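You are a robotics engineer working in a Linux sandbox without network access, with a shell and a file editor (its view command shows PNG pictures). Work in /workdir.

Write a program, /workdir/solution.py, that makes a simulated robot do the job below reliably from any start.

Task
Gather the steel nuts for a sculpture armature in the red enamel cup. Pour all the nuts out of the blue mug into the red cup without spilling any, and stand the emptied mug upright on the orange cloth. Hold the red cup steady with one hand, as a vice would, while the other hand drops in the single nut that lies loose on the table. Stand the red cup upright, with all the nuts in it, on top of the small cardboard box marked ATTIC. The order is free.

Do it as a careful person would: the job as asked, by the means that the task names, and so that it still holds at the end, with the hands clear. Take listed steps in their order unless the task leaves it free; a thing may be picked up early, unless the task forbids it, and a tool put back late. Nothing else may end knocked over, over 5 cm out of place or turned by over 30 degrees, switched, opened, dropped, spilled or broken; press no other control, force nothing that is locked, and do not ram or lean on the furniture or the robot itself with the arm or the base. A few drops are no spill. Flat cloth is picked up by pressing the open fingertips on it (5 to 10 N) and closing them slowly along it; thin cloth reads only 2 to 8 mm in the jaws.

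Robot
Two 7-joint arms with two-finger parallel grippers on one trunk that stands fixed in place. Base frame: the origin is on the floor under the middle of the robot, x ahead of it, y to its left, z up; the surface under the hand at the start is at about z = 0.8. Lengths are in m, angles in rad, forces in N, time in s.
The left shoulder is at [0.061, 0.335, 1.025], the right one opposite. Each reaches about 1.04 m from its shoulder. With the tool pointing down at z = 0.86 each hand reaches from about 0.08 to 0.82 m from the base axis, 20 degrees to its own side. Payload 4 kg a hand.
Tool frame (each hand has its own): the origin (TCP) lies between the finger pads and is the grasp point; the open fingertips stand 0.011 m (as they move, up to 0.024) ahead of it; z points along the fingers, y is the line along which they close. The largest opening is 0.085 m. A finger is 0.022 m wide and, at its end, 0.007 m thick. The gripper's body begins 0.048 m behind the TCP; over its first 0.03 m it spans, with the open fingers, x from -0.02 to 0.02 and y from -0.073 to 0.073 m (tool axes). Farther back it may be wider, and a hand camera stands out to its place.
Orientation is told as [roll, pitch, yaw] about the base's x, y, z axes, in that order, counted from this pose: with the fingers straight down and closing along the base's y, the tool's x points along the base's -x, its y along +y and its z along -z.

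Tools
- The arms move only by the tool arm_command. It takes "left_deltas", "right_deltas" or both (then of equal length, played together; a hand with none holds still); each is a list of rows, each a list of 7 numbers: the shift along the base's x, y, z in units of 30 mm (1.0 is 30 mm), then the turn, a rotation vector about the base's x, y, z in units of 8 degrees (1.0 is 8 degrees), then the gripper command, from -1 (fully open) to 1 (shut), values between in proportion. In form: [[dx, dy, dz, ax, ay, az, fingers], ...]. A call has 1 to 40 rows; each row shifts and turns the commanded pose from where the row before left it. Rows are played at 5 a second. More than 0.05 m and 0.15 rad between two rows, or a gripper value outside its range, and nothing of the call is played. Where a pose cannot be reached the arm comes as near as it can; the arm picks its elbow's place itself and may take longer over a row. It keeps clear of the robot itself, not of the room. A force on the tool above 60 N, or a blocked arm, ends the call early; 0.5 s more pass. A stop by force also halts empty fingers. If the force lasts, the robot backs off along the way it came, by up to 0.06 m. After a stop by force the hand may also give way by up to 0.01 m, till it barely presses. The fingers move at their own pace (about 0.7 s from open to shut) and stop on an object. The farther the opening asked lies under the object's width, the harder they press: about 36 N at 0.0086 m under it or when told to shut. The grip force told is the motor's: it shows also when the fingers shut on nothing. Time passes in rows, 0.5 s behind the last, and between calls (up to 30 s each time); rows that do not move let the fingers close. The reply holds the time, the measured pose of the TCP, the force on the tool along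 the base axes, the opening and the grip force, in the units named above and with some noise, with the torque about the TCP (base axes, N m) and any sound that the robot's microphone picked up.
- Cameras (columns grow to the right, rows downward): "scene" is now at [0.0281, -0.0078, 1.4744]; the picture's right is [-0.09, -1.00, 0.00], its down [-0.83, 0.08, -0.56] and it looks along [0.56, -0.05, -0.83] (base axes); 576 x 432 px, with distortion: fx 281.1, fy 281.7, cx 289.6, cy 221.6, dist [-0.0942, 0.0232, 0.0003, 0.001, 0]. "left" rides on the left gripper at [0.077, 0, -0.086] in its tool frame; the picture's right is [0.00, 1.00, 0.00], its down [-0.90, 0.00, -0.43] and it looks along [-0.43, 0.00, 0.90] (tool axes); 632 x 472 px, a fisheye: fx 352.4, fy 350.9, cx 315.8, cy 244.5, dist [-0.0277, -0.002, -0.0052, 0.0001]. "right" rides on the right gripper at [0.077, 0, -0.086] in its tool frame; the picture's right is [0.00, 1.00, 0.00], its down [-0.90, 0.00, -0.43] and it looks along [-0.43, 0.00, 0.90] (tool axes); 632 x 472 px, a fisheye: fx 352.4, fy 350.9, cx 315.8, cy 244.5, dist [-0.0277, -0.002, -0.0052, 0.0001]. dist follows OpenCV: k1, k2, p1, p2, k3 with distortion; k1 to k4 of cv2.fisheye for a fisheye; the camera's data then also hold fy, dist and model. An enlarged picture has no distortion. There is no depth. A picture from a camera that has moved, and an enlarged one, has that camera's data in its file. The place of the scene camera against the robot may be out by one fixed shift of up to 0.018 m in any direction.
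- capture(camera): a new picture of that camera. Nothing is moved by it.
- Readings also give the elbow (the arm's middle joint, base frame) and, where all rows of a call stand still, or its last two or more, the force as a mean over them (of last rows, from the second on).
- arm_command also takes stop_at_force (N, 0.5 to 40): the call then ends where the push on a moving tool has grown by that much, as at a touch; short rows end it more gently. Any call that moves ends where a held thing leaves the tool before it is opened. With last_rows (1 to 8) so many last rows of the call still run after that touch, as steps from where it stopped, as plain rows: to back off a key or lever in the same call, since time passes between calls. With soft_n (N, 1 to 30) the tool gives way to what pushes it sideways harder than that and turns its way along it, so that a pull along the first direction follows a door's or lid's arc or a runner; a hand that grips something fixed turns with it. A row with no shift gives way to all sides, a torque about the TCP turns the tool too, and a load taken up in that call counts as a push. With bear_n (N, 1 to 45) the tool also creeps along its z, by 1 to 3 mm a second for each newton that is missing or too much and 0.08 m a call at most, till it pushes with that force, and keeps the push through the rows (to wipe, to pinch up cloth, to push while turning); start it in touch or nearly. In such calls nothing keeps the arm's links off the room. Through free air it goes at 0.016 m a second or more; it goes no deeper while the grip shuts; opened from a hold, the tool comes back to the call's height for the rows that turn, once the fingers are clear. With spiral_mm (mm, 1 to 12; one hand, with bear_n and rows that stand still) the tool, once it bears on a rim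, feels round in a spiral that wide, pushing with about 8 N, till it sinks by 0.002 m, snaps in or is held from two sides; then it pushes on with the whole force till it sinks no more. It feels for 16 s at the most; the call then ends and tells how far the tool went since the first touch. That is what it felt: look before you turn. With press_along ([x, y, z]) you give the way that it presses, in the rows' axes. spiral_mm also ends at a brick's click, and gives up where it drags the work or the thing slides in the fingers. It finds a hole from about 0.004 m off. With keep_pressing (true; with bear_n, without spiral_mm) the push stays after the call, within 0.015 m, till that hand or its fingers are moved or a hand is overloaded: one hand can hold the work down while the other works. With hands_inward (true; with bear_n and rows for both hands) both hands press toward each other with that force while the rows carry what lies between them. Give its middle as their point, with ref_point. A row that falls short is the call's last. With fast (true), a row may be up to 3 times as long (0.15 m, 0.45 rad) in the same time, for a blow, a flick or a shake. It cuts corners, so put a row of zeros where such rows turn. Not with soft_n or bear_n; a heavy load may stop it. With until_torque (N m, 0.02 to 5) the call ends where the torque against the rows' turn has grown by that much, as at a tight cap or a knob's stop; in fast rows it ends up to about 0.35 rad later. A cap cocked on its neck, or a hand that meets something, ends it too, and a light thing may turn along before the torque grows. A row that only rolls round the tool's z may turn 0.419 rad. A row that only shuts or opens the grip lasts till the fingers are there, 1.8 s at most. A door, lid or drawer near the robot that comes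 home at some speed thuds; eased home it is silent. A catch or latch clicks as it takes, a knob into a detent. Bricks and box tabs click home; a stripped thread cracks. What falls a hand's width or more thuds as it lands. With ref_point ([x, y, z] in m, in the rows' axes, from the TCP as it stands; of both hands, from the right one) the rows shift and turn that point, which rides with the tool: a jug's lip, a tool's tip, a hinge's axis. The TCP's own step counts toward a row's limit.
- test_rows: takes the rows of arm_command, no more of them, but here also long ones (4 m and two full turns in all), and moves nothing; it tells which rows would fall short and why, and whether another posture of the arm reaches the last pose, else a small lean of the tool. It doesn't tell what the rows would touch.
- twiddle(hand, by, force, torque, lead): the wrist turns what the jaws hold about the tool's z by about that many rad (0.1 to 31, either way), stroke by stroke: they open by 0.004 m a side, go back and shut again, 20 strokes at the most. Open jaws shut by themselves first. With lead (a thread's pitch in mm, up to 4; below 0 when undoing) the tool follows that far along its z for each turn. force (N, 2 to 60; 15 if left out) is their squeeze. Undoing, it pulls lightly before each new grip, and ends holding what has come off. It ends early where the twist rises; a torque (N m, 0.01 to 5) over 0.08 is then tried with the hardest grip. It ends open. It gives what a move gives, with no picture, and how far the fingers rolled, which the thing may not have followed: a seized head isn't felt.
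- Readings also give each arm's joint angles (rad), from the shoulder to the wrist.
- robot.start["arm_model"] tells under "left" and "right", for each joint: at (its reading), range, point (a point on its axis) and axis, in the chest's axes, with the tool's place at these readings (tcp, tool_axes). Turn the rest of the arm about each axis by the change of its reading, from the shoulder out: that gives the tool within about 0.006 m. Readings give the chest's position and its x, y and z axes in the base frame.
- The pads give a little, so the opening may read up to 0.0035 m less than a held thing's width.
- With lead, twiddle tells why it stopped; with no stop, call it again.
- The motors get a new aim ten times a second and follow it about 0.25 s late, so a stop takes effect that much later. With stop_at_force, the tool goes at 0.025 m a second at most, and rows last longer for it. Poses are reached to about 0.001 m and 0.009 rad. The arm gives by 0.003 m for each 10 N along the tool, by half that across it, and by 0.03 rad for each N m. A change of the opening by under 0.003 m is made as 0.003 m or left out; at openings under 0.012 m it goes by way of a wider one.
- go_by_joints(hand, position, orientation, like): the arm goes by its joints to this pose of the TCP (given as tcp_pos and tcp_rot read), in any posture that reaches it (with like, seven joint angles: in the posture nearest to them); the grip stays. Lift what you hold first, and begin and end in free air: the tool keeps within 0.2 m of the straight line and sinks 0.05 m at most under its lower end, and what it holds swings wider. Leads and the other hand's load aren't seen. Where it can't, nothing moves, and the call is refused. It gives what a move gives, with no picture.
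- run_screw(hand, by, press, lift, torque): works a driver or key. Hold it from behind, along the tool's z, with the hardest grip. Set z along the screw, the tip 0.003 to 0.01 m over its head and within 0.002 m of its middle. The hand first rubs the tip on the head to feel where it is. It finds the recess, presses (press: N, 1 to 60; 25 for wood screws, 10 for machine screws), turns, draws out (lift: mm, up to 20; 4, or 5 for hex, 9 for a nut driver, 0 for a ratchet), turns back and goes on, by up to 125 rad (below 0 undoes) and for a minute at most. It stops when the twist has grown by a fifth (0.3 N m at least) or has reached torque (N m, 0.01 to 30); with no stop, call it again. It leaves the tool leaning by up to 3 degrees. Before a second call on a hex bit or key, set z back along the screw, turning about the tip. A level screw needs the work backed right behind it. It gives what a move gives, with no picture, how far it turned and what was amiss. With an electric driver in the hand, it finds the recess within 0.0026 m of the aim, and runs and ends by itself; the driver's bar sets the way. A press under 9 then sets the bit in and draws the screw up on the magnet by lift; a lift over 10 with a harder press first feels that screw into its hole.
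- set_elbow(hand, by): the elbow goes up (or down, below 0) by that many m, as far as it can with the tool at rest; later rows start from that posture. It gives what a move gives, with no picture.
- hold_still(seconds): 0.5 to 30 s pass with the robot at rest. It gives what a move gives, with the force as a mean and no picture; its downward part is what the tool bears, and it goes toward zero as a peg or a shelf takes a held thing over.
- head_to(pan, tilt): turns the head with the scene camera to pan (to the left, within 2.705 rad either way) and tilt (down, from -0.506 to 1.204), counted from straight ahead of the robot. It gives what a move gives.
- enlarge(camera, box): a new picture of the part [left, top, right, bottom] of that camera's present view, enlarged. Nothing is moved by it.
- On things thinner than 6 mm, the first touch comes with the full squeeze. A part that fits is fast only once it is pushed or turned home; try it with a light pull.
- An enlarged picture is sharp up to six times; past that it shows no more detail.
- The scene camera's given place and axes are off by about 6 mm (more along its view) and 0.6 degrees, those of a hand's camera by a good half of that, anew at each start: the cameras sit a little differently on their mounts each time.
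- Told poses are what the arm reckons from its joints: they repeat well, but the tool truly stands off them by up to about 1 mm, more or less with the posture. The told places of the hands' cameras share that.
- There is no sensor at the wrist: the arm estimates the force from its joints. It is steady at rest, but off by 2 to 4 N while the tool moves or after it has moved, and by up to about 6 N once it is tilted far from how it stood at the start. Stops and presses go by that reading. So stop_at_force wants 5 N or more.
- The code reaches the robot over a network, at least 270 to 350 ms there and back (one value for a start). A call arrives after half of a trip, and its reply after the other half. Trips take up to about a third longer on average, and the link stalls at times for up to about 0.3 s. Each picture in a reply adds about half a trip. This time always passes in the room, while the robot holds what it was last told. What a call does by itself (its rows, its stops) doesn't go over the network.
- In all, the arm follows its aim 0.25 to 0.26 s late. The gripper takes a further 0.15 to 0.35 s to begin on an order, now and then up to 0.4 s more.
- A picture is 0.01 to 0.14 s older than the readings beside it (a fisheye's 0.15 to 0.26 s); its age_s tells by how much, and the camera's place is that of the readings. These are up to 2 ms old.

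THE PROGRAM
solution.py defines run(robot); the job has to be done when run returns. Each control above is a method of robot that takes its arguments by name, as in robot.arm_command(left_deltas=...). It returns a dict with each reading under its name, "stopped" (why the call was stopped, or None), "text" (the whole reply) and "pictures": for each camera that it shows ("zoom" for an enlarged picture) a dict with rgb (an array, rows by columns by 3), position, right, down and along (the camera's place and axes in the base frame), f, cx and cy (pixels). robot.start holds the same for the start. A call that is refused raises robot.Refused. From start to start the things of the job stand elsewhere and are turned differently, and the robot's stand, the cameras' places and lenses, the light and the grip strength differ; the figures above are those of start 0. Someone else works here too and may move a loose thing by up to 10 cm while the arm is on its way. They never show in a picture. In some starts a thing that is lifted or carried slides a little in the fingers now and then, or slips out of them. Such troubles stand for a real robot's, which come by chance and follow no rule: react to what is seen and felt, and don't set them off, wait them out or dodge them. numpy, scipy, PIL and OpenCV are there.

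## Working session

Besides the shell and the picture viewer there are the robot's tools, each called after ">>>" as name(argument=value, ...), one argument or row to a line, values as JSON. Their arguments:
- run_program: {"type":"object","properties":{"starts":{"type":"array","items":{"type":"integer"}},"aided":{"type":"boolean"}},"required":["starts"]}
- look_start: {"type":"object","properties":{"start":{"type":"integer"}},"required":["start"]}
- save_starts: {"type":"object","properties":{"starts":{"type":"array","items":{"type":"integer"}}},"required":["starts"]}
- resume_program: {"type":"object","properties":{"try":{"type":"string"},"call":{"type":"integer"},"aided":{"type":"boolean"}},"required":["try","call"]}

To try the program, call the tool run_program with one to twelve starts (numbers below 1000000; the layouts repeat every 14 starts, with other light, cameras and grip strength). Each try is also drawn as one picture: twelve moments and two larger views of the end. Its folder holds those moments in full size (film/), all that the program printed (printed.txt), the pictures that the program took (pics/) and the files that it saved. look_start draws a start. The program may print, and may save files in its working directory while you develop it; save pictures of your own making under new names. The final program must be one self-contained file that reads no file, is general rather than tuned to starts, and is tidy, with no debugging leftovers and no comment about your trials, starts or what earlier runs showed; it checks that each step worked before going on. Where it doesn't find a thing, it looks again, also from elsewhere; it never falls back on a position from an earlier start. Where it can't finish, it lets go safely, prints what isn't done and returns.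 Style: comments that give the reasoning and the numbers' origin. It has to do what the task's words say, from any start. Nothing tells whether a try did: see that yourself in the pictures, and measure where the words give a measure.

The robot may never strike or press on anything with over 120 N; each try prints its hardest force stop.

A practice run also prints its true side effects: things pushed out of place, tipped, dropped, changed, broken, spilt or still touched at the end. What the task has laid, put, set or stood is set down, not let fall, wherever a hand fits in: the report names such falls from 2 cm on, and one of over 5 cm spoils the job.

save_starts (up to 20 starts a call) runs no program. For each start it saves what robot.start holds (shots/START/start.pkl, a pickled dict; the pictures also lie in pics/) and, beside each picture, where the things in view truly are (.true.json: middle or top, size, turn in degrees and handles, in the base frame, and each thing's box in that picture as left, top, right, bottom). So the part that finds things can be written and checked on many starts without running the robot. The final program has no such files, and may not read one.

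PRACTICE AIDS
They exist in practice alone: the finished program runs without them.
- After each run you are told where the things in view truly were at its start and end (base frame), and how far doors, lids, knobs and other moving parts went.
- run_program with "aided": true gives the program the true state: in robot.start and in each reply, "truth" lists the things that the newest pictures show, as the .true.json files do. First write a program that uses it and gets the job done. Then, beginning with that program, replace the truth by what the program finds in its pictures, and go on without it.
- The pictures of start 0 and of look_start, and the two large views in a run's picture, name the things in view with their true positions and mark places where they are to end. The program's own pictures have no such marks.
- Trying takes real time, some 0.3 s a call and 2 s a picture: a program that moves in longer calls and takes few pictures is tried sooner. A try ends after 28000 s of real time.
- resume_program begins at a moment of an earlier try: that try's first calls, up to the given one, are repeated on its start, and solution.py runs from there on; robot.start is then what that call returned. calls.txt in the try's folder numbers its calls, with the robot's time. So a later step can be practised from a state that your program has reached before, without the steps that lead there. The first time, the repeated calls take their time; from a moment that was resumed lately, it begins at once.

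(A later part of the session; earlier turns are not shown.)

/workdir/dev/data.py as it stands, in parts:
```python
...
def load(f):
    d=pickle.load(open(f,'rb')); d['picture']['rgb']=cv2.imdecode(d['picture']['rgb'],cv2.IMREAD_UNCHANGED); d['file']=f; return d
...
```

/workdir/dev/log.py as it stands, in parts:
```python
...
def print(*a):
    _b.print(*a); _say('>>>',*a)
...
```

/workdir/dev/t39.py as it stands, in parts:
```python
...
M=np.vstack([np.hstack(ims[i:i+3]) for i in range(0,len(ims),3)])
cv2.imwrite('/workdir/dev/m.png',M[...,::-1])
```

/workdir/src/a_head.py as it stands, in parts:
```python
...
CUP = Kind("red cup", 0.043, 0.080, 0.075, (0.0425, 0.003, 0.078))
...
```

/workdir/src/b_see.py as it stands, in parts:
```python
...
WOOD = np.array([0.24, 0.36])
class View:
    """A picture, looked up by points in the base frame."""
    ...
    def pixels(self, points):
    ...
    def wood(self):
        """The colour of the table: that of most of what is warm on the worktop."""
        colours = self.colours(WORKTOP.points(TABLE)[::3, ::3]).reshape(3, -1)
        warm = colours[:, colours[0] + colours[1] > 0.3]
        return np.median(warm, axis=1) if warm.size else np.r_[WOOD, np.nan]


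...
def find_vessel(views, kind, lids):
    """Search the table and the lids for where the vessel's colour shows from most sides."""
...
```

>>> run_program(
  starts=[100,101,102,103,104,105,106,107,108,109,110,111],
)

```text
start 100: the program ran to its end; ended at 321 s after 139 calls; force stops 0; side effects: none; picture: runs/010_start100/film.png
truly, at the start (base frame, m): mug middle [0.413, -0.082, 0.847], turned 90.0 degrees; enamel mug middle [0.279, 0.045, 0.84], turned -71.0 degrees; steel nut middle [0.413, -0.086, 0.811], turned 90.0 degrees; steel nut middle [0.413, -0.114, 0.811], turned 90.0 degrees; duster middle [0.627, -0.148, 0.801], its own corners [[0.722, -0.235, 0.801], [0.715, -0.058, 0.801], [0.538, -0.063, 0.801], [0.544, -0.24, 0.801]], 100% lying open; steel nut middle [0.324, -0.076, 0.804], turned -20.0 degrees; stored box middle [0.721, 0.053, 0.85], turned 169.0 degrees; cash box key middle [0.535, -0.4, 0.901], turned 90.0 degrees; stuffed envelope middle [0.433, -0.3, 0.812], turned -90.0 degrees; stuffed envelope middle [0.433, -0.3, 0.804], turned -90.0 degrees; cash box lock middle [0.535, -0.4, 0.877], turned to -0.0 degrees (shut 0.0, open 90.0); cash box lid middle [0.588, -0.4, 0.878], turned to -0.0 degrees (shut 0.0, open 100.0); moisture meter switch middle [0.433, 0.243, 0.833], slid to 0.0 (shut 0.0, open 0.022); cash box middle [0.59, -0.4, 0.83], turned -90.0 degrees; moisture meter middle [0.452, 0.202, 0.812], turned -70.0 degrees
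truly, at the end (base frame, m): mug middle [0.642, -0.135, 0.848], turned 30.0 degrees; enamel mug middle [0.728, 0.056, 0.94], turned -6.0 degrees; duster middle [0.627, -0.148, 0.801], its own corners [[0.722, -0.235, 0.801], [0.715, -0.058, 0.801], [0.538, -0.063, 0.801], [0.544, -0.24, 0.801]], 100% lying open; stored box middle [0.721, 0.053, 0.85], turned 169.0 degrees; cash box key middle [0.535, -0.4, 0.901], turned 90.0 degrees; cash box lid middle [0.588, -0.4, 0.878], turned to -0.0 degrees (shut 0.0, open 100.0); stuffed envelope middle [0.433, -0.3, 0.812], turned -90.0 degrees; cash box middle [0.59, -0.4, 0.83], turned -90.0 degrees; moisture meter switch middle [0.433, 0.243, 0.833], slid to 0.0 (shut 0.0, open 0.022); stuffed envelope middle [0.433, -0.3, 0.804], turned -90.0 degrees; moisture meter middle [0.452, 0.202, 0.812], turned -70.0 degrees; stored box middle [0.713, 0.35, 0.85], turned -90.0 degrees
truly, parts that move: cash box lock turns from 0 (shut) to 90 (open) degrees: -0 at the start, -0 to -0 on the way, -0 at the end; cash box lid turns from 0 (shut) to 100 (open) degrees: -0 at the start, -0 to -0 on the way, -0 at the end; moisture meter switch slides from 0 (shut) to 22 (open) mm: 0 at the start, 0 to 0 on the way, 0 at the end
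All steps are done.

start 101: the program ran to its end; ended at 317 s after 139 calls; force stops 0; side effects: none; picture: runs/010_start101/film.png
truly, at the start (base frame, m): mug middle [0.451, -0.082, 0.847], turned 90.0 degrees; enamel mug middle [0.532, 0.057, 0.84], turned 1.0 degrees; steel nut middle [0.451, -0.086, 0.811], turned 90.0 degrees; steel nut middle [0.451, -0.114, 0.811], turned 90.0 degrees; duster middle [0.677, -0.148, 0.801], its own corners [[0.772, -0.235, 0.801], [0.765, -0.058, 0.801], [0.588, -0.063, 0.801], [0.594, -0.24, 0.801]], 100% lying open; steel nut middle [0.577, -0.034, 0.804], turned -50.0 degrees; stored box middle [0.718, 0.101, 0.85], turned 82.0 degrees; moisture meter switch middle [0.471, 0.243, 0.833], slid to 0.0 (shut 0.0, open 0.022); moisture meter middle [0.49, 0.202, 0.812], turned -70.0 degrees; stuffed envelope middle [0.471, -0.3, 0.812], turned -90.0 degrees; stuffed envelope middle [0.471, -0.3, 0.804], turned -90.0 degrees; cash box key middle [0.585, -0.4, 0.901], turned 90.0 degrees; cash box lid middle [0.638, -0.4, 0.878], turned to -0.0 degrees (shut 0.0, open 100.0)
truly, at the end (base frame, m): mug middle [0.703, -0.182, 0.848], turned -30.0 degrees; enamel mug middle [0.74, 0.112, 0.94], turned 41.0 degrees; duster middle [0.677, -0.148, 0.801], its own corners [[0.772, -0.235, 0.801], [0.765, -0.058, 0.801], [0.588, -0.063, 0.801], [0.594, -0.24, 0.801]], 100% lying open; stored box middle [0.718, 0.101, 0.85], turned 82.0 degrees; cash box key middle [0.585, -0.4, 0.901], turned 90.0 degrees; cash box lock middle [0.585, -0.4, 0.877], turned to -0.0 degrees (shut 0.0, open 90.0); cash box lid middle [0.638, -0.4, 0.878], turned to -0.0 degrees (shut 0.0, open 100.0); stuffed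 envelope middle [0.471, -0.3, 0.812], turned -90.0 degrees; moisture meter switch middle [0.471, 0.243, 0.833], slid to 0.0 (shut 0.0, open 0.022); stuffed envelope middle [0.471, -0.3, 0.804], turned -90.0 degrees; cash box middle [0.64, -0.4, 0.83], turned -90.0 degrees; moisture meter middle [0.49, 0.202, 0.812], turned -70.0 degrees; stored box middle [0.751, 0.35, 0.85], turned -90.0 degrees
truly, parts that move: moisture meter switch slides from 0 (shut) to 22 (open) mm: 0 at the start, 0 to 0 on the way, 0 at the end; cash box lid turns from 0 (shut) to 100 (open) degrees: -0 at the start, -0 to -0 on the way, -0 at the end; cash box lock turns from 0 (shut) to 90 (open) degrees: -0 at the start, -0 to -0 on the way, -0 at the end
All steps are done.

start 102: the program ran to its end; ended at 342 s after 138 calls; force stops 0; side effects: none; picture: runs/010_start102/film.png
truly, at the start (base frame, m): mug middle [0.328, 0.018, 0.847], turned 90.0 degrees; enamel mug middle [0.328, 0.185, 0.84], turned 90.0 degrees; steel nut middle [0.328, 0.014, 0.811], turned 90.0 degrees; steel nut middle [0.328, -0.014, 0.811], turned 90.0 degrees; duster middle [0.677, -0.048, 0.801], its own corners [[0.772, -0.135, 0.801], [0.765, 0.042, 0.801], [0.588, 0.036, 0.801], [0.594, -0.14, 0.801]], 100% lying open; steel nut middle [0.55, -0.029, 0.804], turned 137.0 degrees; stored box middle [0.571, 0.183, 0.85], turned -59.0 degrees; stuffed envelope middle [0.348, -0.2, 0.812], turned -90.0 degrees; stuffed envelope middle [0.348, -0.2, 0.804], turned -90.0 degrees; cash box key middle [0.585, -0.3, 0.901], turned 90.0 degrees; moisture meter switch middle [0.348, 0.343, 0.833], slid to 0.0 (shut 0.0, open 0.022); moisture meter middle [0.367, 0.302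, 0.812], turned -70.0 degrees; cash box lid middle [0.638, -0.3, 0.878], turned to -0.0 degrees (shut 0.0, open 100.0)
truly, at the end (base frame, m): mug middle [0.707, -0.048, 0.848], turned 3.0 degrees; enamel mug middle [0.576, 0.198, 0.94], turned 55.0 degrees; duster middle [0.676, -0.048, 0.801], its own corners [[0.771, -0.135, 0.801], [0.765, 0.041, 0.801], [0.588, 0.037, 0.801], [0.593, -0.14, 0.801]], 100% lying open; stored box middle [0.571, 0.183, 0.85], turned -59.0 degrees; cash box key middle [0.585, -0.3, 0.901], turned 90.0 degrees; cash box lock middle [0.585, -0.3, 0.877], turned to -0.0 degrees (shut 0.0, open 90.0); moisture meter switch middle [0.348, 0.343, 0.833], slid to 0.0 (shut 0.0, open 0.022); stored box middle [0.628, 0.45, 0.85], turned -90.0 degrees; cash box lid middle [0.638, -0.3, 0.878], turned to -0.0 degrees (shut 0.0, open 100.0); moisture meter middle [0.367, 0.302, 0.812], turned -70.0 degrees; cash box middle [0.64, -0.3, 0.83], turned -90.0 degrees; stuffed envelope middle [0.348, -0.2, 0.812], turned -90.0 degrees; stuffed envelope middle [0.348, -0.2, 0.804], turned -90.0 degrees
truly, parts that move: moisture meter switch slides from 0 (shut) to 22 (open) mm: 0 at the start, 0 to 0 on the way, 0 at the end; cash box lid turns from 0 (shut) to 100 (open) degrees: -0 at the start, -0 to -0 on the way, -0 at the end; cash box lock turns from 0 (shut) to 90 (open) degrees: -0 at the start, -0 to -0 on the way, -0 at the end
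All steps are done.

start 103: the program ran to its end; ended at 322 s after 138 calls; force stops 0; side effects: none; picture: runs/010_start103/film.png
truly, at the start (base frame, m): mug middle [0.443, -0.082, 0.847], turned 90.0 degrees; enamel mug middle [0.366, 0.115, 0.84], turned 110.0 degrees; steel nut middle [0.443, -0.086, 0.811], turned 90.0 degrees; steel nut middle [0.443, -0.114, 0.811], turned 90.0 degrees; duster middle [0.677, -0.148, 0.801], its own corners [[0.772, -0.235, 0.801], [0.765, -0.058, 0.801], [0.588, -0.064, 0.801], [0.594, -0.24, 0.801]], 100% lying open; steel nut middle [0.526, 0.022, 0.804], turned 116.0 degrees; stored box middle [0.802, 0.114, 0.85], turned -92.0 degrees; moisture meter switch middle [0.463, 0.243, 0.833], slid to 0.0 (shut 0.0, open 0.022); moisture meter middle [0.482, 0.202, 0.812], turned -70.0 degrees; stuffed envelope middle [0.463, -0.3, 0.812], turned -90.0 degrees; stuffed envelope middle [0.463, -0.3, 0.804], turned -90.0 degrees; cash box key middle [0.585, -0.4, 0.901], turned 90.0 degrees; cash box lid middle [0.638, -0.4, 0.878], turned to -0.0 degrees (shut 0.0, open 100.0)
truly, at the end (base frame, m): mug middle [0.704, -0.148, 0.848], turned 15.0 degrees; enamel mug middle [0.804, 0.134, 0.94], turned 89.0 degrees; duster middle [0.677, -0.148, 0.801], its own corners [[0.772, -0.235, 0.801], [0.765, -0.058, 0.801], [0.588, -0.064, 0.801], [0.594, -0.24, 0.801]], 100% lying open; stored box middle [0.802, 0.114, 0.85], turned -92.0 degrees; cash box key middle [0.585, -0.4, 0.901], turned 90.0 degrees; cash box lock middle [0.585, -0.4, 0.877], turned to -0.0 degrees (shut 0.0, open 90.0); cash box lid middle [0.638, -0.4, 0.878], turned to -0.0 degrees (shut 0.0, open 100.0); stuffed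 envelope middle [0.463, -0.3, 0.812], turned -90.0 degrees; moisture meter switch middle [0.463, 0.243, 0.833], slid to 0.0 (shut 0.0, open 0.022); stuffed envelope middle [0.463, -0.3, 0.804], turned -90.0 degrees; cash box middle [0.64, -0.4, 0.83], turned -90.0 degrees; moisture meter middle [0.482, 0.202, 0.812], turned -70.0 degrees; stored box middle [0.743, 0.35, 0.85], turned -90.0 degrees
truly, parts that move: moisture meter switch slides from 0 (shut) to 22 (open) mm: 0 at the start, 0 to 0 on the way, 0 at the end; cash box lid turns from 0 (shut) to 100 (open) degrees: -0 at the start, -0 to -0 on the way, -0 at the end; cash box lock turns from 0 (shut) to 90 (open) degrees: -0 at the start, -0 to -0 on the way, -0 at the end
All steps are done.

start 104: the program ran to its end; ended at 327 s after 139 calls; force stops 0; side effects: none; picture: runs/010_start104/film.png
truly, at the start (base frame, m): mug middle [0.395, -0.032, 0.847], turned 90.0 degrees; enamel mug middle [0.442, 0.119, 0.84], turned -4.0 degrees; steel nut middle [0.395, -0.036, 0.811], turned 90.0 degrees; steel nut middle [0.395, -0.064, 0.811], turned 90.0 degrees; duster middle [0.627, -0.098, 0.801], its own corners [[0.722, -0.185, 0.801], [0.715, -0.008, 0.801], [0.538, -0.013, 0.801], [0.544, -0.19, 0.801]], 100% lying open; steel nut middle [0.531, 0.038, 0.804], turned -18.0 degrees; stored box middle [0.728, 0.141, 0.85], turned -111.0 degrees; stuffed envelope middle [0.415, -0.25, 0.812], turned -90.0 degrees; stuffed envelope middle [0.415, -0.25, 0.804], turned -90.0 degrees; cash box key middle [0.535, -0.35, 0.901], turned 90.0 degrees; moisture meter switch middle [0.415, 0.293, 0.833], slid to 0.0 (shut 0.0, open 0.022); moisture meter middle [0.434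, 0.252, 0.812], turned -70.0 degrees; cash box lid middle [0.588, -0.35, 0.878], turned to -0.0 degrees (shut 0.0, open 100.0)
truly, at the end (base frame, m): mug middle [0.661, -0.106, 0.848], turned 4.0 degrees; enamel mug middle [0.739, 0.17, 0.94], turned 58.0 degrees; duster middle [0.627, -0.098, 0.801], its own corners [[0.722, -0.185, 0.801], [0.715, -0.008, 0.801], [0.538, -0.013, 0.801], [0.545, -0.19, 0.801]], 100% lying open; stored box middle [0.728, 0.141, 0.85], turned -111.0 degrees; cash box key middle [0.535, -0.35, 0.901], turned 90.0 degrees; cash box lid middle [0.588, -0.35, 0.878], turned to -0.0 degrees (shut 0.0, open 100.0); moisture meter switch middle [0.415, 0.293, 0.833], slid to 0.0 (shut 0.0, open 0.022); cash box middle [0.59, -0.35, 0.83], turned -90.0 degrees; moisture meter middle [0.434, 0.252, 0.812], turned -70.0 degrees; stuffed envelope middle [0.415, -0.25, 0.812], turned -90.0 degrees; stuffed envelope middle [0.415, -0.25, 0.804], turned -90.0 degrees; stored box middle [0.695, 0.4, 0.85], turned -90.0 degrees
truly, parts that move: moisture meter switch slides from 0 (shut) to 22 (open) mm: 0 at the start, 0 to 0 on the way, 0 at the end; cash box lid turns from 0 (shut) to 100 (open) degrees: -0 at the start, -0 to -0 on the way, -0 at the end; cash box lock turns from 0 (shut) to 90 (open) degrees: -0 at the start, -0 to -0 on the way, -0 at the end
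All steps are done.

start 105: the program ran to its end; ended at 320 s after 138 calls; force stops 0; side effects: none; picture: runs/010_start105/film.png
truly, at the start (base frame, m): mug middle [0.43, -0.032, 0.847], turned 90.0 degrees; enamel mug middle [0.574, 0.079, 0.84], turned 71.0 degrees; steel nut middle [0.43, -0.036, 0.811], turned 90.0 degrees; steel nut middle [0.43, -0.064, 0.811], turned 90.0 degrees; duster middle [0.677, -0.098, 0.801], its own corners [[0.772, -0.185, 0.801], [0.765, -0.008, 0.801], [0.588, -0.014, 0.801], [0.594, -0.19, 0.801]], 100% lying open; steel nut middle [0.323, -0.035, 0.804], turned -163.0 degrees; stored box middle [0.76, 0.148, 0.85], turned -79.0 degrees; cash box key middle [0.585, -0.35, 0.901], turned 90.0 degrees; stuffed envelope middle [0.45, -0.25, 0.812], turned -90.0 degrees; stuffed envelope middle [0.45, -0.25, 0.804], turned -90.0 degrees; cash box lid middle [0.638, -0.35, 0.878], turned to -0.0 degrees (shut 0.0, open 100.0); moisture meter switch middle [0.45, 0.293, 0.833], slid to 0.0 (shut 0.0, open 0.022); moisture meter middle [0.469, 0.252, 0.812], turned -70.0 degrees; cash box middle [0.64, -0.35, 0.83], turned -90.0 degrees
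truly, at the end (base frame, m): mug middle [0.712, -0.108, 0.848], turned 0.0 degrees; enamel mug middle [0.773, 0.174, 0.94], turned 49.0 degrees; duster middle [0.677, -0.098, 0.801], its own corners [[0.772, -0.185, 0.801], [0.765, -0.008, 0.801], [0.588, -0.014, 0.801], [0.594, -0.19, 0.801]], 100% lying open; stored box middle [0.76, 0.148, 0.85], turned -79.0 degrees; cash box key middle [0.585, -0.35, 0.901], turned 90.0 degrees; cash box lock middle [0.585, -0.35, 0.877], turned to -0.0 degrees (shut 0.0, open 90.0); moisture meter switch middle [0.45, 0.293, 0.833], slid to 0.0 (shut 0.0, open 0.022); cash box lid middle [0.638, -0.35, 0.878], turned to -0.0 degrees (shut 0.0, open 100.0); moisture meter middle [0.469, 0.252, 0.812], turned -70.0 degrees; stuffed envelope middle [0.45, -0.25, 0.812], turned -90.0 degrees; stuffed envelope middle [0.45, -0.25, 0.804], turned -90.0 degrees; cash box middle [0.64, -0.35, 0.83], turned -90.0 degrees; stored box middle [0.73, 0.4, 0.85], turned -90.0 degrees
truly, parts that move: cash box lid turns from 0 (shut) to 100 (open) degrees: -0 at the start, -0 to -0 on the way, -0 at the end; moisture meter switch slides from 0 (shut) to 22 (open) mm: 0 at the start, 0 to 0 on the way, 0 at the end; cash box lock turns from 0 (shut) to 90 (open) degrees: -0 at the start, -0 to -0 on the way, -0 at the end
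All steps are done.

start 106: the program ran to its end; ended at 338 s after 138 calls; force stops 0; side effects: none; picture: runs/010_start106/film.png
truly, at the start (base frame, m): mug middle [0.428, -0.032, 0.847], turned 90.0 degrees; enamel mug middle [0.318, 0.052, 0.84], turned 95.0 degrees; steel nut middle [0.428, -0.036, 0.811], turned 90.0 degrees; steel nut middle [0.428, -0.064, 0.811], turned 90.0 degrees; duster middle [0.677, -0.098, 0.801], its own corners [[0.772, -0.185, 0.801], [0.765, -0.008, 0.801], [0.588, -0.014, 0.801], [0.594, -0.19, 0.801]], 100% lying open; steel nut middle [0.601, 0.103, 0.804], turned -170.0 degrees; stored box middle [0.728, 0.14, 0.85], turned -90.0 degrees; stuffed envelope middle [0.448, -0.25, 0.812], turned -90.0 degrees; stuffed envelope middle [0.448, -0.25, 0.804], turned -90.0 degrees; moisture meter switch middle [0.448, 0.293, 0.833], slid to 0.0 (shut 0.0, open 0.022); moisture meter middle [0.467, 0.252, 0.812], turned -70.0 degrees; cash box key middle [0.585, -0.35, 0.901], turned 90.0 degrees
truly, at the end (base frame, m): mug middle [0.7, -0.111, 0.848], turned -15.0 degrees; enamel mug middle [0.715, 0.139, 0.94], turned 179.0 degrees; duster middle [0.677, -0.098, 0.801], its own corners [[0.772, -0.185, 0.801], [0.765, -0.008, 0.801], [0.588, -0.014, 0.801], [0.594, -0.19, 0.801]], 100% lying open; stored box middle [0.728, 0.14, 0.85], turned -90.0 degrees; cash box key middle [0.585, -0.35, 0.901], turned 90.0 degrees; cash box lock middle [0.585, -0.35, 0.877], turned to -0.0 degrees (shut 0.0, open 90.0); moisture meter switch middle [0.448, 0.293, 0.833], slid to 0.0 (shut 0.0, open 0.022); cash box lid middle [0.638, -0.35, 0.878], turned to -0.0 degrees (shut 0.0, open 100.0);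 moisture meter middle [0.467, 0.252, 0.812], turned -70.0 degrees; stuffed envelope middle [0.448, -0.25, 0.812], turned -90.0 degrees; stuffed envelope middle [0.448, -0.25, 0.804], turned -90.0 degrees; cash box middle [0.64, -0.35, 0.83], turned -90.0 degrees; stored box middle [0.728, 0.4, 0.85], turned -90.0 degrees
truly, parts that move: moisture meter switch slides from 0 (shut) to 22 (open) mm: 0 at the start, 0 to 0 on the way, 0 at the end; cash box lid turns from 0 (shut) to 100 (open) degrees: -0 at the start, -0 to -0 on the way, -0 at the end; cash box lock turns from 0 (shut) to 90 (open) degrees: -0 at the start, -0 to -0 on the way, -0 at the end
All steps are done.

start 107: the program ran to its end; ended at 318 s after 138 calls; force stops 0; side effects: none; picture: runs/010_start107/film.png
truly, at the start (base frame, m): mug middle [0.457, -0.032, 0.847], turned 90.0 degrees; enamel mug middle [0.353, 0.176, 0.84], turned -28.0 degrees; steel nut middle [0.457, -0.036, 0.811], turned 90.0 degrees; duster middle [0.677, -0.098, 0.801], its own corners [[0.772, -0.185, 0.801], [0.765, -0.008, 0.801], [0.588, -0.014, 0.801], [0.594, -0.19, 0.801]], 100% lying open; steel nut middle [0.594, 0.01, 0.804], turned -35.0 degrees; stored box middle [0.774, 0.127, 0.85], turned 88.0 degrees; moisture meter switch middle [0.477, 0.293, 0.833], slid to 0.0 (shut 0.0, open 0.022); moisture meter middle [0.496, 0.252, 0.812], turned -70.0 degrees; stuffed envelope middle [0.477, -0.25, 0.812], turned -90.0 degrees; stuffed envelope middle [0.477, -0.25, 0.804], turned -90.0 degrees; cash box key middle [0.585, -0.35, 0.901], turned 90.0 degrees
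truly, at the end (base frame, m): mug middle [0.699, -0.099, 0.848], turned 15.0 degrees; enamel mug middle [0.789, 0.143, 0.94], turned 41.0 degrees; duster middle [0.677, -0.098, 0.801], its own corners [[0.772, -0.185, 0.801], [0.765, -0.008, 0.801], [0.588, -0.014, 0.801], [0.594, -0.19, 0.801]], 100% lying open; stored box middle [0.774, 0.127, 0.85], turned 88.0 degrees; cash box key middle [0.585, -0.35, 0.901], turned 90.0 degrees; cash box lock middle [0.585, -0.35, 0.877], turned to -0.0 degrees (shut 0.0, open 90.0); cash box lid middle [0.638, -0.35, 0.878], turned to -0.0 degrees (shut 0.0, open 100.0); moisture meter switch middle [0.477, 0.293, 0.833], slid to 0.0 (shut 0.0, open 0.022); moisture meter middle [0.496, 0.252, 0.812], turned -70.0 degrees; stuffed envelope middle [0.477, -0.25, 0.812], turned -90.0 degrees; stuffed envelope middle [0.477, -0.25, 0.804], turned -90.0 degrees; cash box middle [0.64, -0.35, 0.83], turned -90.0 degrees; stored box middle [0.757, 0.4, 0.85], turned -90.0 degrees
truly, parts that move: moisture meter switch slides from 0 (shut) to 22 (open) mm: 0 at the start, 0 to 0 on the way, 0 at the end; cash box lid turns from 0 (shut) to 100 (open) degrees: -0 at the start, -0 to -0 on the way, -0 at the end; cash box lock turns from 0 (shut) to 90 (open) degrees: -0 at the start, -0 to -0 on the way, -0 at the end
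All steps are done.

start 108: the program ran to its end; ended at 332 s after 138 calls; force stops 0; side effects: none; picture: runs/010_start108/film.png
truly, at the start (base frame, m): mug middle [0.322, -0.032, 0.847], turned 90.0 degrees; enamel mug middle [0.322, 0.135, 0.84], turned 90.0 degrees; steel nut middle [0.322, -0.036, 0.811], turned 90.0 degrees; steel nut middle [0.322, -0.064, 0.811], turned 90.0 degrees; duster middle [0.677, -0.098, 0.801], its own corners [[0.772, -0.185, 0.801], [0.765, -0.008, 0.801], [0.588, -0.013, 0.801], [0.594, -0.19, 0.801]], 100% lying open; steel nut middle [0.537, -0.091, 0.804], turned 131.0 degrees; stored box middle [0.681, 0.121, 0.85], turned -77.0 degrees; moisture meter switch middle [0.342, 0.293, 0.833], slid to 0.0 (shut 0.0, open 0.022); moisture meter middle [0.361, 0.252, 0.812], turned -70.0 degrees; stuffed envelope middle [0.342, -0.25, 0.812], turned -90.0 degrees; stuffed envelope middle [0.342, -0.25, 0.804], turned -90.0 degrees; cash box key middle [0.585, -0.35, 0.901], turned 90.0 degrees; stored box middle [0.622, 0.4, 0.85], turned -90.0 degrees
truly, at the end (base frame, m): mug middle [0.698, -0.114, 0.848], turned -29.0 degrees; enamel mug middle [0.67, 0.127, 0.94], turned 162.0 degrees; duster middle [0.677, -0.098, 0.801], its own corners [[0.772, -0.185, 0.801], [0.765, -0.008, 0.801], [0.588, -0.013, 0.801], [0.594, -0.19, 0.801]], 100% lying open; stored box middle [0.681, 0.121, 0.85], turned -77.0 degrees; cash box key middle [0.585, -0.35, 0.901], turned 90.0 degrees; cash box lock middle [0.585, -0.35, 0.877], turned to -0.0 degrees (shut 0.0, open 90.0); cash box lid middle [0.638, -0.35, 0.878], turned to -0.0 degrees (shut 0.0, open 100.0); stored box middle [0.622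, 0.4, 0.85], turned -90.0 degrees; moisture meter switch middle [0.342, 0.293, 0.833], slid to 0.0 (shut 0.0, open 0.022); moisture meter middle [0.361, 0.252, 0.812], turned -70.0 degrees; cash box middle [0.64, -0.35, 0.83], turned -90.0 degrees; stuffed envelope middle [0.342, -0.25, 0.812], turned -90.0 degrees; stuffed envelope middle [0.342, -0.25, 0.804], turned -90.0 degrees
truly, parts that move: moisture meter switch slides from 0 (shut) to 22 (open) mm: 0 at the start, 0 to 0 on the way, 0 at the end; cash box lid turns from 0 (shut) to 100 (open) degrees: -0 at the start, -0 to -0 on the way, -0 at the end; cash box lock turns from 0 (shut) to 90 (open) degrees: -0 at the start, -0 to -0 on the way, -0 at the end
All steps are done.

start 109: the program ran to its end; ended at 318 s after 138 calls; force stops 0; side effects: none; picture: runs/010_start109/film.png
truly, at the start (base frame, m): mug middle [0.401, -0.032, 0.847], turned 90.0 degrees; enamel mug middle [0.456, 0.093, 0.84], turned -11.0 degrees; steel nut middle [0.401, -0.036, 0.811], turned 90.0 degrees; steel nut middle [0.401, -0.064, 0.811], turned 90.0 degrees; duster middle [0.727, -0.098, 0.801], its own corners [[0.822, -0.185, 0.801], [0.815, -0.008, 0.801], [0.638, -0.014, 0.801], [0.644, -0.19, 0.801]], 100% lying open; steel nut middle [0.566, 0.082, 0.804], turned -123.0 degrees; stored box middle [0.769, 0.155, 0.85], turned 100.0 degrees; moisture meter switch middle [0.421, 0.293, 0.833], slid to 0.0 (shut 0.0, open 0.022); moisture meter middle [0.44, 0.252, 0.812], turned -70.0 degrees; stuffed envelope middle [0.421, -0.25, 0.812], turned -90.0 degrees; stuffed envelope middle [0.421, -0.25, 0.804], turned -90.0 degrees
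truly, at the end (base frame, m): mug middle [0.753, -0.106, 0.848], turned 0.0 degrees; enamel mug middle [0.778, 0.17, 0.94], turned 40.0 degrees; duster middle [0.727, -0.098, 0.801], its own corners [[0.822, -0.185, 0.801], [0.815, -0.008, 0.801], [0.638, -0.014, 0.801], [0.644, -0.19, 0.801]], 100% lying open; stored box middle [0.769, 0.155, 0.85], turned 99.0 degrees; cash box key middle [0.635, -0.35, 0.901], turned 90.0 degrees; cash box lock middle [0.635, -0.35, 0.877], turned to -0.0 degrees (shut 0.0, open 90.0); moisture meter switch middle [0.421, 0.293, 0.833], slid to 0.0 (shut 0.0, open 0.022); moisture meter middle [0.44, 0.252, 0.812], turned -70.0 degrees; cash box lid middle [0.688, -0.35, 0.878], turned to -0.0 degrees (shut 0.0, open 100.0); stuffed envelope middle [0.421, -0.25, 0.812], turned -90.0 degrees; stuffed envelope middle [0.421, -0.25, 0.804], turned -90.0 degrees; stored box middle [0.701, 0.4, 0.85], turned -90.0 degrees; cash box middle [0.69, -0.35, 0.83], turned -90.0 degrees
truly, parts that move: moisture meter switch slides from 0 (shut) to 22 (open) mm: 0 at the start, 0 to 0 on the way, 0 at the end; cash box lid turns from 0 (shut) to 100 (open) degrees: -0 at the start, -0 to -0 on the way, -0 at the end; cash box lock turns from 0 (shut) to 90 (open) degrees: -0 at the start, -0 to -0 on the way, -0 at the end
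All steps are done.

start 110: the program ran to its end; ended at 378 s after 165 calls; force stops 0; side effects: none; picture: runs/010_start110/film.png
truly, at the start (base frame, m): mug middle [0.403, -0.082, 0.847], turned 90.0 degrees; enamel mug middle [0.381, 0.046, 0.84], turned -169.0 degrees; steel nut middle [0.403, -0.086, 0.811], turned 90.0 degrees; steel nut middle [0.403, -0.114, 0.811], turned 90.0 degrees; duster middle [0.627, -0.148, 0.801], its own corners [[0.722, -0.235, 0.801], [0.715, -0.058, 0.801], [0.538, -0.063, 0.801], [0.544, -0.24, 0.801]], 100% lying open; steel nut middle [0.564, -0.022, 0.804], turned -148.0 degrees; stored box middle [0.728, 0.084, 0.85], turned 99.0 degrees; moisture meter switch middle [0.423, 0.243, 0.833], slid to 0.0 (shut 0.0, open 0.022); moisture meter middle [0.442, 0.202, 0.812], turned -70.0 degrees; cash box key middle [0.535, -0.4, 0.901], turned 90.0 degrees; stuffed envelope middle [0.423, -0.3, 0.812], turned -90.0 degrees; stuffed envelope middle [0.423, -0.3, 0.804], turned -90.0 degrees; cash box lock middle [0.535, -0.4, 0.877], turned to -0.0 degrees (shut 0.0, open 90.0); cash box lid middle [0.588, -0.4, 0.878], turned to -0.0 degrees (shut 0.0, open 100.0); cash box middle [0.59, -0.4, 0.83], turned -90.0 degrees; stored box middle [0.703, 0.35, 0.85], turned -90.0 degrees
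truly, at the end (base frame, m): mug middle [0.652, -0.151, 0.848], turned -7.0 degrees; enamel mug middle [0.724, 0.08, 0.94], turned -111.0 degrees; duster middle [0.627, -0.148, 0.801], its own corners [[0.722, -0.235, 0.801], [0.715, -0.058, 0.801], [0.538, -0.063, 0.801], [0.544, -0.24, 0.801]], 100% lying open; stored box middle [0.728, 0.084, 0.85], turned 99.0 degrees; cash box key middle [0.535, -0.4, 0.901], turned 90.0 degrees; cash box lid middle [0.588, -0.4, 0.878], turned to -0.0 degrees (shut 0.0, open 100.0); stuffed envelope middle [0.423, -0.3, 0.812], turned -90.0 degrees; cash box middle [0.59, -0.4, 0.83], turned -90.0 degrees; moisture meter switch middle [0.423, 0.243, 0.833], slid to 0.0 (shut 0.0, open 0.022); stuffed envelope middle [0.423, -0.3, 0.804], turned -90.0 degrees; moisture meter middle [0.442, 0.202, 0.812], turned -70.0 degrees; stored box middle [0.703, 0.35, 0.85], turned -90.0 degrees
truly, parts that move: moisture meter switch slides from 0 (shut) to 22 (open) mm: 0 at the start, 0 to 0 on the way, 0 at the end; cash box lock turns from 0 (shut) to 90 (open) degrees: -0 at the start, -0 to -0 on the way, -0 at the end; cash box lid turns from 0 (shut) to 100 (open) degrees: -0 at the start, -0 to -0 on the way, -0 at the end
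Setback: the right hand did not get there: stopped in row 10 (right hand): the held thing left the tool; the commanded pose is now the measured one
All steps are done.

start 111: the program ran to its end; ended at 361 s after 141 calls; force stops 0; side effects: none; picture: runs/010_start111/film.png
truly, at the start (base frame, m): mug middle [0.43, 0.014, 0.847], turned 90.0 degrees; enamel mug middle [0.436, 0.144, 0.84], turned 14.0 degrees; steel nut middle [0.43, 0.01, 0.811], turned 90.0 degrees; steel nut middle [0.43, -0.018, 0.811], turned 90.0 degrees; duster middle [0.727, -0.098, 0.801], its own corners [[0.822, -0.185, 0.801], [0.815, -0.008, 0.801], [0.638, -0.014, 0.801], [0.644, -0.19, 0.801]], 100% lying open; steel nut middle [0.558, 0.086, 0.804], turned 168.0 degrees; stored box middle [0.647, 0.228, 0.85], turned -177.0 degrees; moisture meter switch middle [0.45, 0.339, 0.833], slid to 0.0 (shut 0.0, open 0.022); stuffed envelope middle [0.45, -0.204, 0.812], turned -90.0 degrees; stuffed envelope middle [0.45, -0.204, 0.804], turned -90.0 degrees; moisture meter middle [0.469, 0.298, 0.812], turned -70.0 degrees; cash box key middle [0.635, -0.35, 0.901], turned 90.0 degrees
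truly, at the end (base frame, m): mug middle [0.756, -0.108, 0.848], turned -6.0 degrees; enamel mug middle [0.661, 0.244, 0.94], turned 51.0 degrees; duster middle [0.727, -0.098, 0.801], its own corners [[0.822, -0.185, 0.801], [0.815, -0.008, 0.801], [0.638, -0.014, 0.801], [0.644, -0.19, 0.801]], 100% lying open; stored box middle [0.647, 0.228, 0.85], turned -177.0 degrees; cash box key middle [0.635, -0.35, 0.901], turned 90.0 degrees; moisture meter switch middle [0.45, 0.339, 0.833], slid to 0.0 (shut 0.0, open 0.022); cash box lock middle [0.635, -0.35, 0.877], turned to -0.0 degrees (shut 0.0, open 90.0); moisture meter middle [0.469, 0.298, 0.812], turned -70.0 degrees; cash box lid middle [0.688, -0.35, 0.878], turned to -0.0 degrees (shut 0.0, open 100.0); stuffed envelope middle [0.45, -0.204, 0.812], turned -90.0 degrees; stuffed envelope middle [0.45, -0.204, 0.804], turned -90.0 degrees; stored box middle [0.73, 0.446, 0.85], turned -90.0 degrees; cash box middle [0.69, -0.35, 0.83], turned -90.0 degrees
truly, parts that move: moisture meter switch slides from 0 (shut) to 22 (open) mm: 0 at the start, 0 to 0 on the way, 0 at the end; cash box lid turns from 0 (shut) to 100 (open) degrees: -0 at the start, -0 to -0 on the way, -0 at the end; cash box lock turns from 0 (shut) to 90 (open) degrees: -0 at the start, -0 to -0 on the way, -0 at the end
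All steps are done.
```

```bash
cd /workdir && ls runs/010_start110 runs/010_start110/film; ls runs/010_start110/pics | head -8; ls runs/010_start110/pics | wc -l; cut -c1-130 runs/010_start100/calls.txt | awk '{printf "%s | ", substr($0,1,60)} END{print ""}' | cut -c1-7000
```

```text
runs/010_start110:
calls.txt
film
film.png
pics
printed.txt
solution.py

runs/010_start110/film:
00_0s.png
01_44s.png
02_64s.png
03_98s.png
04_117s.png
05_140s.png
06_159s.png
07_193s.png
08_245s.png
09_291s.png
10_342s.png
11_378s.png
000_left.json
000_left.png
000_right.json
000_right.png
000_scene.json
000_scene.png
004_scene.json
004_scene.png
180
1 4.8 s go_by_joints | 2 8.4 s go_by_joints | 3 8.8 s capture | 4 9.4 s capture | 5 10.3 s capture | 6 37.7 s go_by_joints | 7 38.0 s capture | 8 38.5 s capture | 9 40.6 s arm_command | 10 41.0 s capture | 11 41.5 s capture | 12 43.3 s arm_command | 13 43.7 s capture | 14 44.2 s capture | 15 47.4 s arm_command | 16 49.3 s arm_command | 17 49.7 s capture | 18 50.2 s capture | 19 50.9 s capture | 20 51.4 s capture | 21 52.0 s capture | 22 55.4 s test_rows | 23 58.3 s arm_command | 24 58.6 s capture | 25 59.1 s capture | 26 59.6 s capture | 27 65.8 s arm_command | 28 66.1 s capture | 29 66.6 s capture | 30 67.1 s capture | 31 72.5 s arm_command | 32 72.8 s capture | 33 73.4 s capture | 34 73.9 s capture | 35 77.8 s arm_command | 36 79.4 s hold_still | 37 87.3 s arm_command | 38 87.6 s capture | 39 89.3 s capture | 40 89.9 s capture | 41 90.4 s capture | 42 93.6 s test_rows | 43 97.9 s arm_command | 44 98.2 s capture | 45 98.7 s capture | 46 99.2 s capture | 47 103.7 s arm_command | 48 104.1 s capture | 49 104.6 s capture | 50 105.1 s capture | 51 108.8 s arm_command | 52 111.7 s arm_command | 53 113.0 s arm_command | 54 114.4 s arm_command | 55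 115.8 s arm_command | 56 118.4 s arm_command | 57 124.7 s go_by_joints | 58 125.1 s capture | 59 125.6 s capture | 60 126.1 s capture | 61 141.2 s arm_command | 62 155.1 s go_by_joints | 63 155.4 s capture | 64 157.3 s arm_command | 65 157.6 s capture | 66 159.3 s arm_command | 67 159.6 s capture | 68 162.5 s arm_command | 69 164.1 s arm_command | 70 165.4 s arm_command | 71 165.7 s capture | 72 166.2 s capture | 73 166.8 s capture | 74 172.6 s test_rows | 75 175.8 s arm_command | 76 177.5 s arm_command | 77 188.9 s go_by_joints | 78 189.2 s capture | 79 189.7 s capture | 80 191.6 s arm_command | 81 191.9 s capture | 82 192.4 s capture | 83 194.3 s arm_command | 84 194.7 s capture | 85 195.2 s capture | 86 198.2 s arm_command | 87 199.9 s arm_command | 88 200.2 s capture | 89 200.7 s capture | 90 203.9 s arm_command | 91 207.6 s arm_command | 92 209.0 s arm_command | 93 210.7 s hold_still | 94 213.3 s arm_command | 95 215.0 s arm_command | 96 216.4 s arm_command | 97 218.0 s arm_command | 98 228.3 s go_by_joints | 99 229.7 s arm_command | 100 230.9 s arm_command | 101 233.8 s go_by_joints | 102 234.1 s capture | 103 234.6 s capture | 104 235.1 s capture | 105 249.2 s arm_command | 106 261.3 s go_by_joints | 107 261.6 s capture | 108 262.1 s capture | 109 264.2 s arm_command | 110 264.5 s capture | 111 265.0 s capture | 112 266.9 s arm_command | 113 267.3 s capture | 114 267.8 s capture | 115 270.8 s arm_command | 116 272.5 s arm_command | 117 272.8 s capture | 118 273.3 s capture | 119 274.1 s capture | 120 274.6 s capture | 121 275.1 s capture | 122 279.9 s test_rows | 123 283.0 s arm_command | 124 283.4 s capture | 125 283.9 s capture | 126 284.4 s capture | 127 293.4 s arm_command | 128 293.7 s capture | 129 294.2 s capture | 130 294.7 s capture | 131 299.9 s arm_command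 | 132 302.6 s arm_command | 133 304.3 s arm_command | 134 305.7 s arm_command | 135 307.0 s arm_command | 136 319.2 s go_by_joints | 137 319.5 s capture | 138 320.1 s capture | 139 320.6 s capture | 
```

View /workdir/runs/010_start110/film.png

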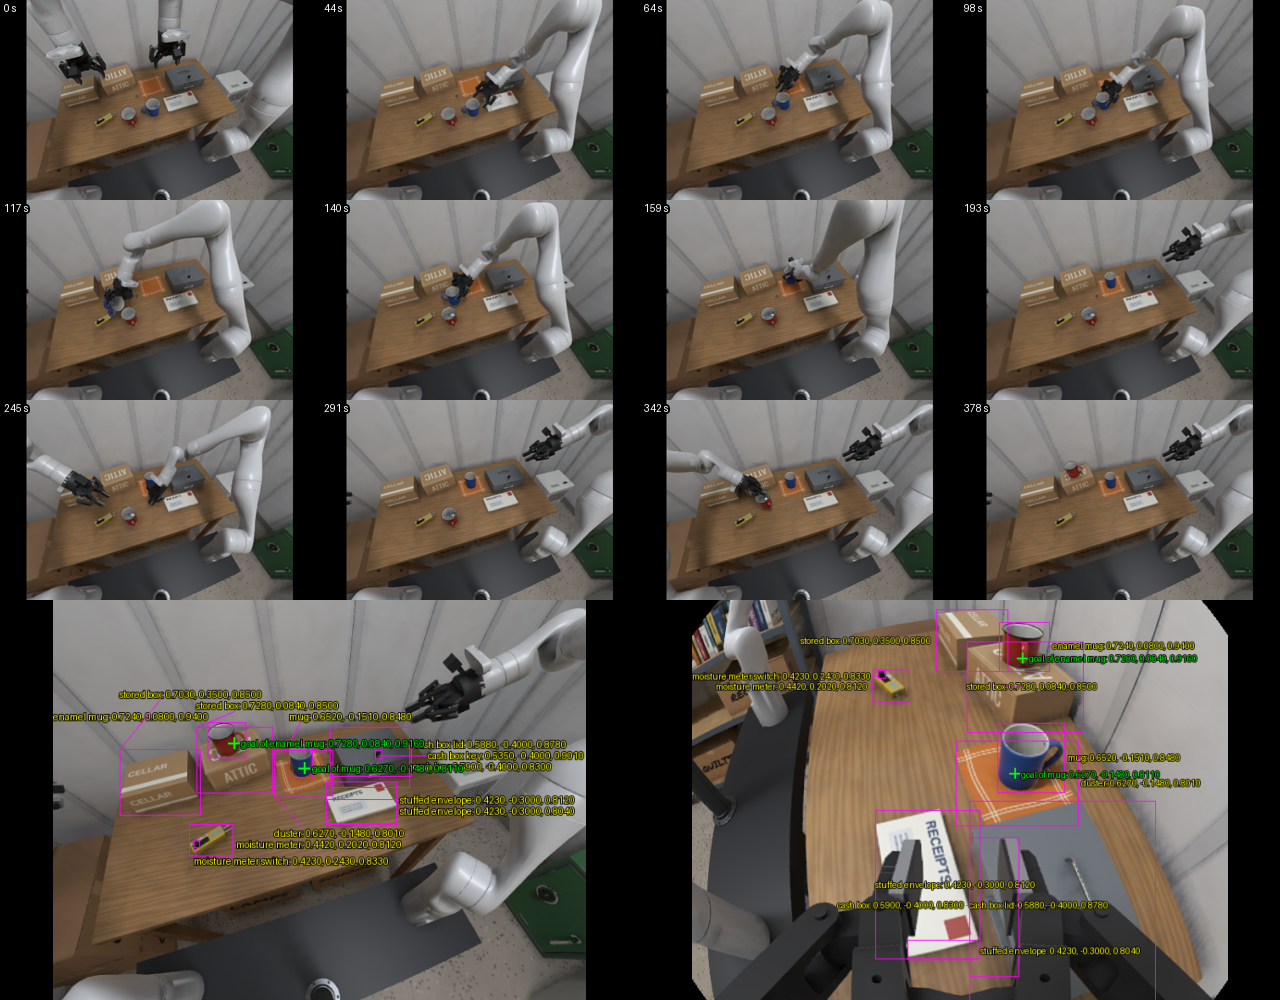

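```bash
cd /workdir && cat runs/010_start110/pics/004_scene.json | head -c 600; echo; ls runs/010_start100/pics | grep png | tr '\n' ' '; cat > dev/inside.py <<'E'
# montage per unaided run: mug before pour | mug after pour | cup before it is lifted | end view
import sys,glob,os,json,re,cv2,numpy as np
exec(open('/workdir/src/a_head.py').read()); exec(open('/workdir/src/b_see.py').read())
def calls(r): return [(int(l.split()[0]),l.split()[3]) for l in open(r+'/calls.txt') if l[0].isdigit()]
def pics(r): return {int(os.path.basename(f)[:3]):f for f in glob.glob(r+'/pics/*.png')}
def crop(f,box,size=230):
    im=cv2.imread(f); l,t,r,b=box; return cv2.resize(im[t:b,l:r],(size,size),interpolation=cv2.INTER_AREA)
for r in sorted(glob.glob(sys.argv[1]))[:1]:
    print(calls(r)[:8],sorted(pics(r))[:8])
E
python3 dev/inside.py 'runs/010*'
```

```text
{"position": [0.0237, -0.0254, 1.4737], "right": [-0.3029, -0.953, 0.0], "down": [-0.7948, 0.2526, -0.5519], "along": [0.5259, -0.1672, -0.8339], "f": 248.3, "cx": 289.6, "cy": 221.6, "fy": 248.8, "dist": [-0.0942, 0.0232, 0.0003, 0.001, 0], "model": "radial", "age_s": 0.047}
000_left.png 000_right.png 000_scene.png 004_scene.png 005_left.png 006_right.png 009_left.png 010_right.png 012_left.png 013_right.png 016_left.png 017_right.png 021_left.png 022_right.png 023_right.png 024_left.png 025_scene.png 029_right.png 030_left.png 031_scene.png 034_right.png 035_left.png 036_scene.png 039_right.png 040_left.png 041_scene.png 047_right.png 048_right.png 049_left.png 050_scene.png 054_right.png 055_left.png 056_scene.png 058_right.png 059_left.png 061_scene.png 072_scene.png 073_left.png 074_right.png 079_right.png 081_right.png 083_right.png 088_scene.png 089_left.png 090_right.png 097_left.png 098_right.png 100_left.png 101_right.png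 103_left.png 104_right.png 108_left.png 109_right.png 124_scene.png 125_left.png 126_right.png 130_left.png 131_right.png 134_left.png 135_right.png 137_left.png 138_right.png 141_left.png 142_right.png 143_left.png 144_right.png 145_scene.png 148_left.png 149_right.png 150_scene.png 152_left.png 153_right.png 154_scene.png 162_scene.png 163_left.png 164_right.png [(1, 'go_by_joints'), (2, 'go_by_joints'), (3, 'capture'), (4, 'capture'), (5, 'capture'), (6, 'go_by_joints'), (7, 'capture'), (8, 'capture')] [0, 4, 5, 6, 9, 10, 12, 13]
```

```bash
cd /workdir && cat > dev/inside.py <<'E'
# montage per unaided run: mug before pour | mug after pour | best view into the cup after the nut went in
import sys,glob,os,json,re,cv2,numpy as np
exec(open('/workdir/src/a_head.py').read()); exec(open('/workdir/src/b_see.py').read())
def calls(r): return [l.split()[3] for l in open(r+'/calls.txt') if l[0].isdigit()]
def pic(f):
    d=json.load(open(f[:-4]+'.json')); d['rgb']=cv2.imread(f)[...,::-1]; return d
def lift(im):
    g=np.percentile(im,97); return np.clip(255*(im/max(g,1))**0.7,0,255).astype(np.uint8)
def crop(im,c,h,size=200):
    M=np.float32([[size/2/h,0,size/2-c[0]*size/2/h],[0,size/2/h,size/2-c[1]*size/2/h]]); return lift(cv2.warpAffine(im,M,(size,size),flags=cv2.INTER_CUBIC))
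tiles=[]
for r in sorted(glob.glob(sys.argv[1])):
    C=calls(r); P=sorted(f for f in glob.glob(r+'/pics/*.png') if not os.path.basename(f).startswith('000'))
    at=dict(zip([i for i,c in enumerate(C) if c=='capture'],P))
    pour=[i for i in range(len(C)-2) if C[i]=='hold_still' and C[i+1]=='arm_command' and C[i+2]=='capture'][0]
    t=max(i for i in range(pour) if C[i]=='test_rows')
    row=[crop(pic(at[t-3])['rgb'],(316,290),130),crop(pic(at[pour+2])['rgb'],(316,290),130)]
    # the cup's place before it is lifted: from the survey before the last grasp
    t=max(i for i in range(len(C)) if C[i]=='test_rows')
    s=max(i for i in range(t) if C[i:i+3]==['capture']*3 and C[i-1]=='go_by_joints')
    V=[View(pic(at[s+k])) for k in range(3)]
    V=[View(v.lens,v.wood()[:2]-WOOD) for v in V]
    cup=find_vessel(V,CUP,[]).foot+[0,0,.01]
    best=[]
    for i in at:
        if s<=i<t:
            v=View(pic(at[i])); e=v.origin-cup; u=v.pixels(cup)
            if 0<u[0]<v.image.shape[1] and 0<u[1]<v.image.shape[0]:
                best.append((np.hypot(*e[:2])/e[2]+.8*np.linalg.norm(e),i,u,v.lens['f']*.06/np.linalg.norm(e)))
    for _,i,u,h in sorted(best,key=lambda b:b[0])[:1]: row.append(crop(pic(at[i])['rgb'],u,h))
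    row=np.hstack(row); cv2.putText(row,r.split('start')[1],(3,18),0,.6,(255,255,0),2); tiles.append(row)
if len(tiles)%2: tiles.append(tiles[0]*0)
cv2.imwrite('/workdir/dev/m.png',np.vstack([np.hstack(tiles[i:i+2]) for i in range(0,len(tiles),2)])[...,::-1])
E
OMP_NUM_THREADS=1 python3 dev/inside.py 'runs/010*'
```

```text
(no output)
```

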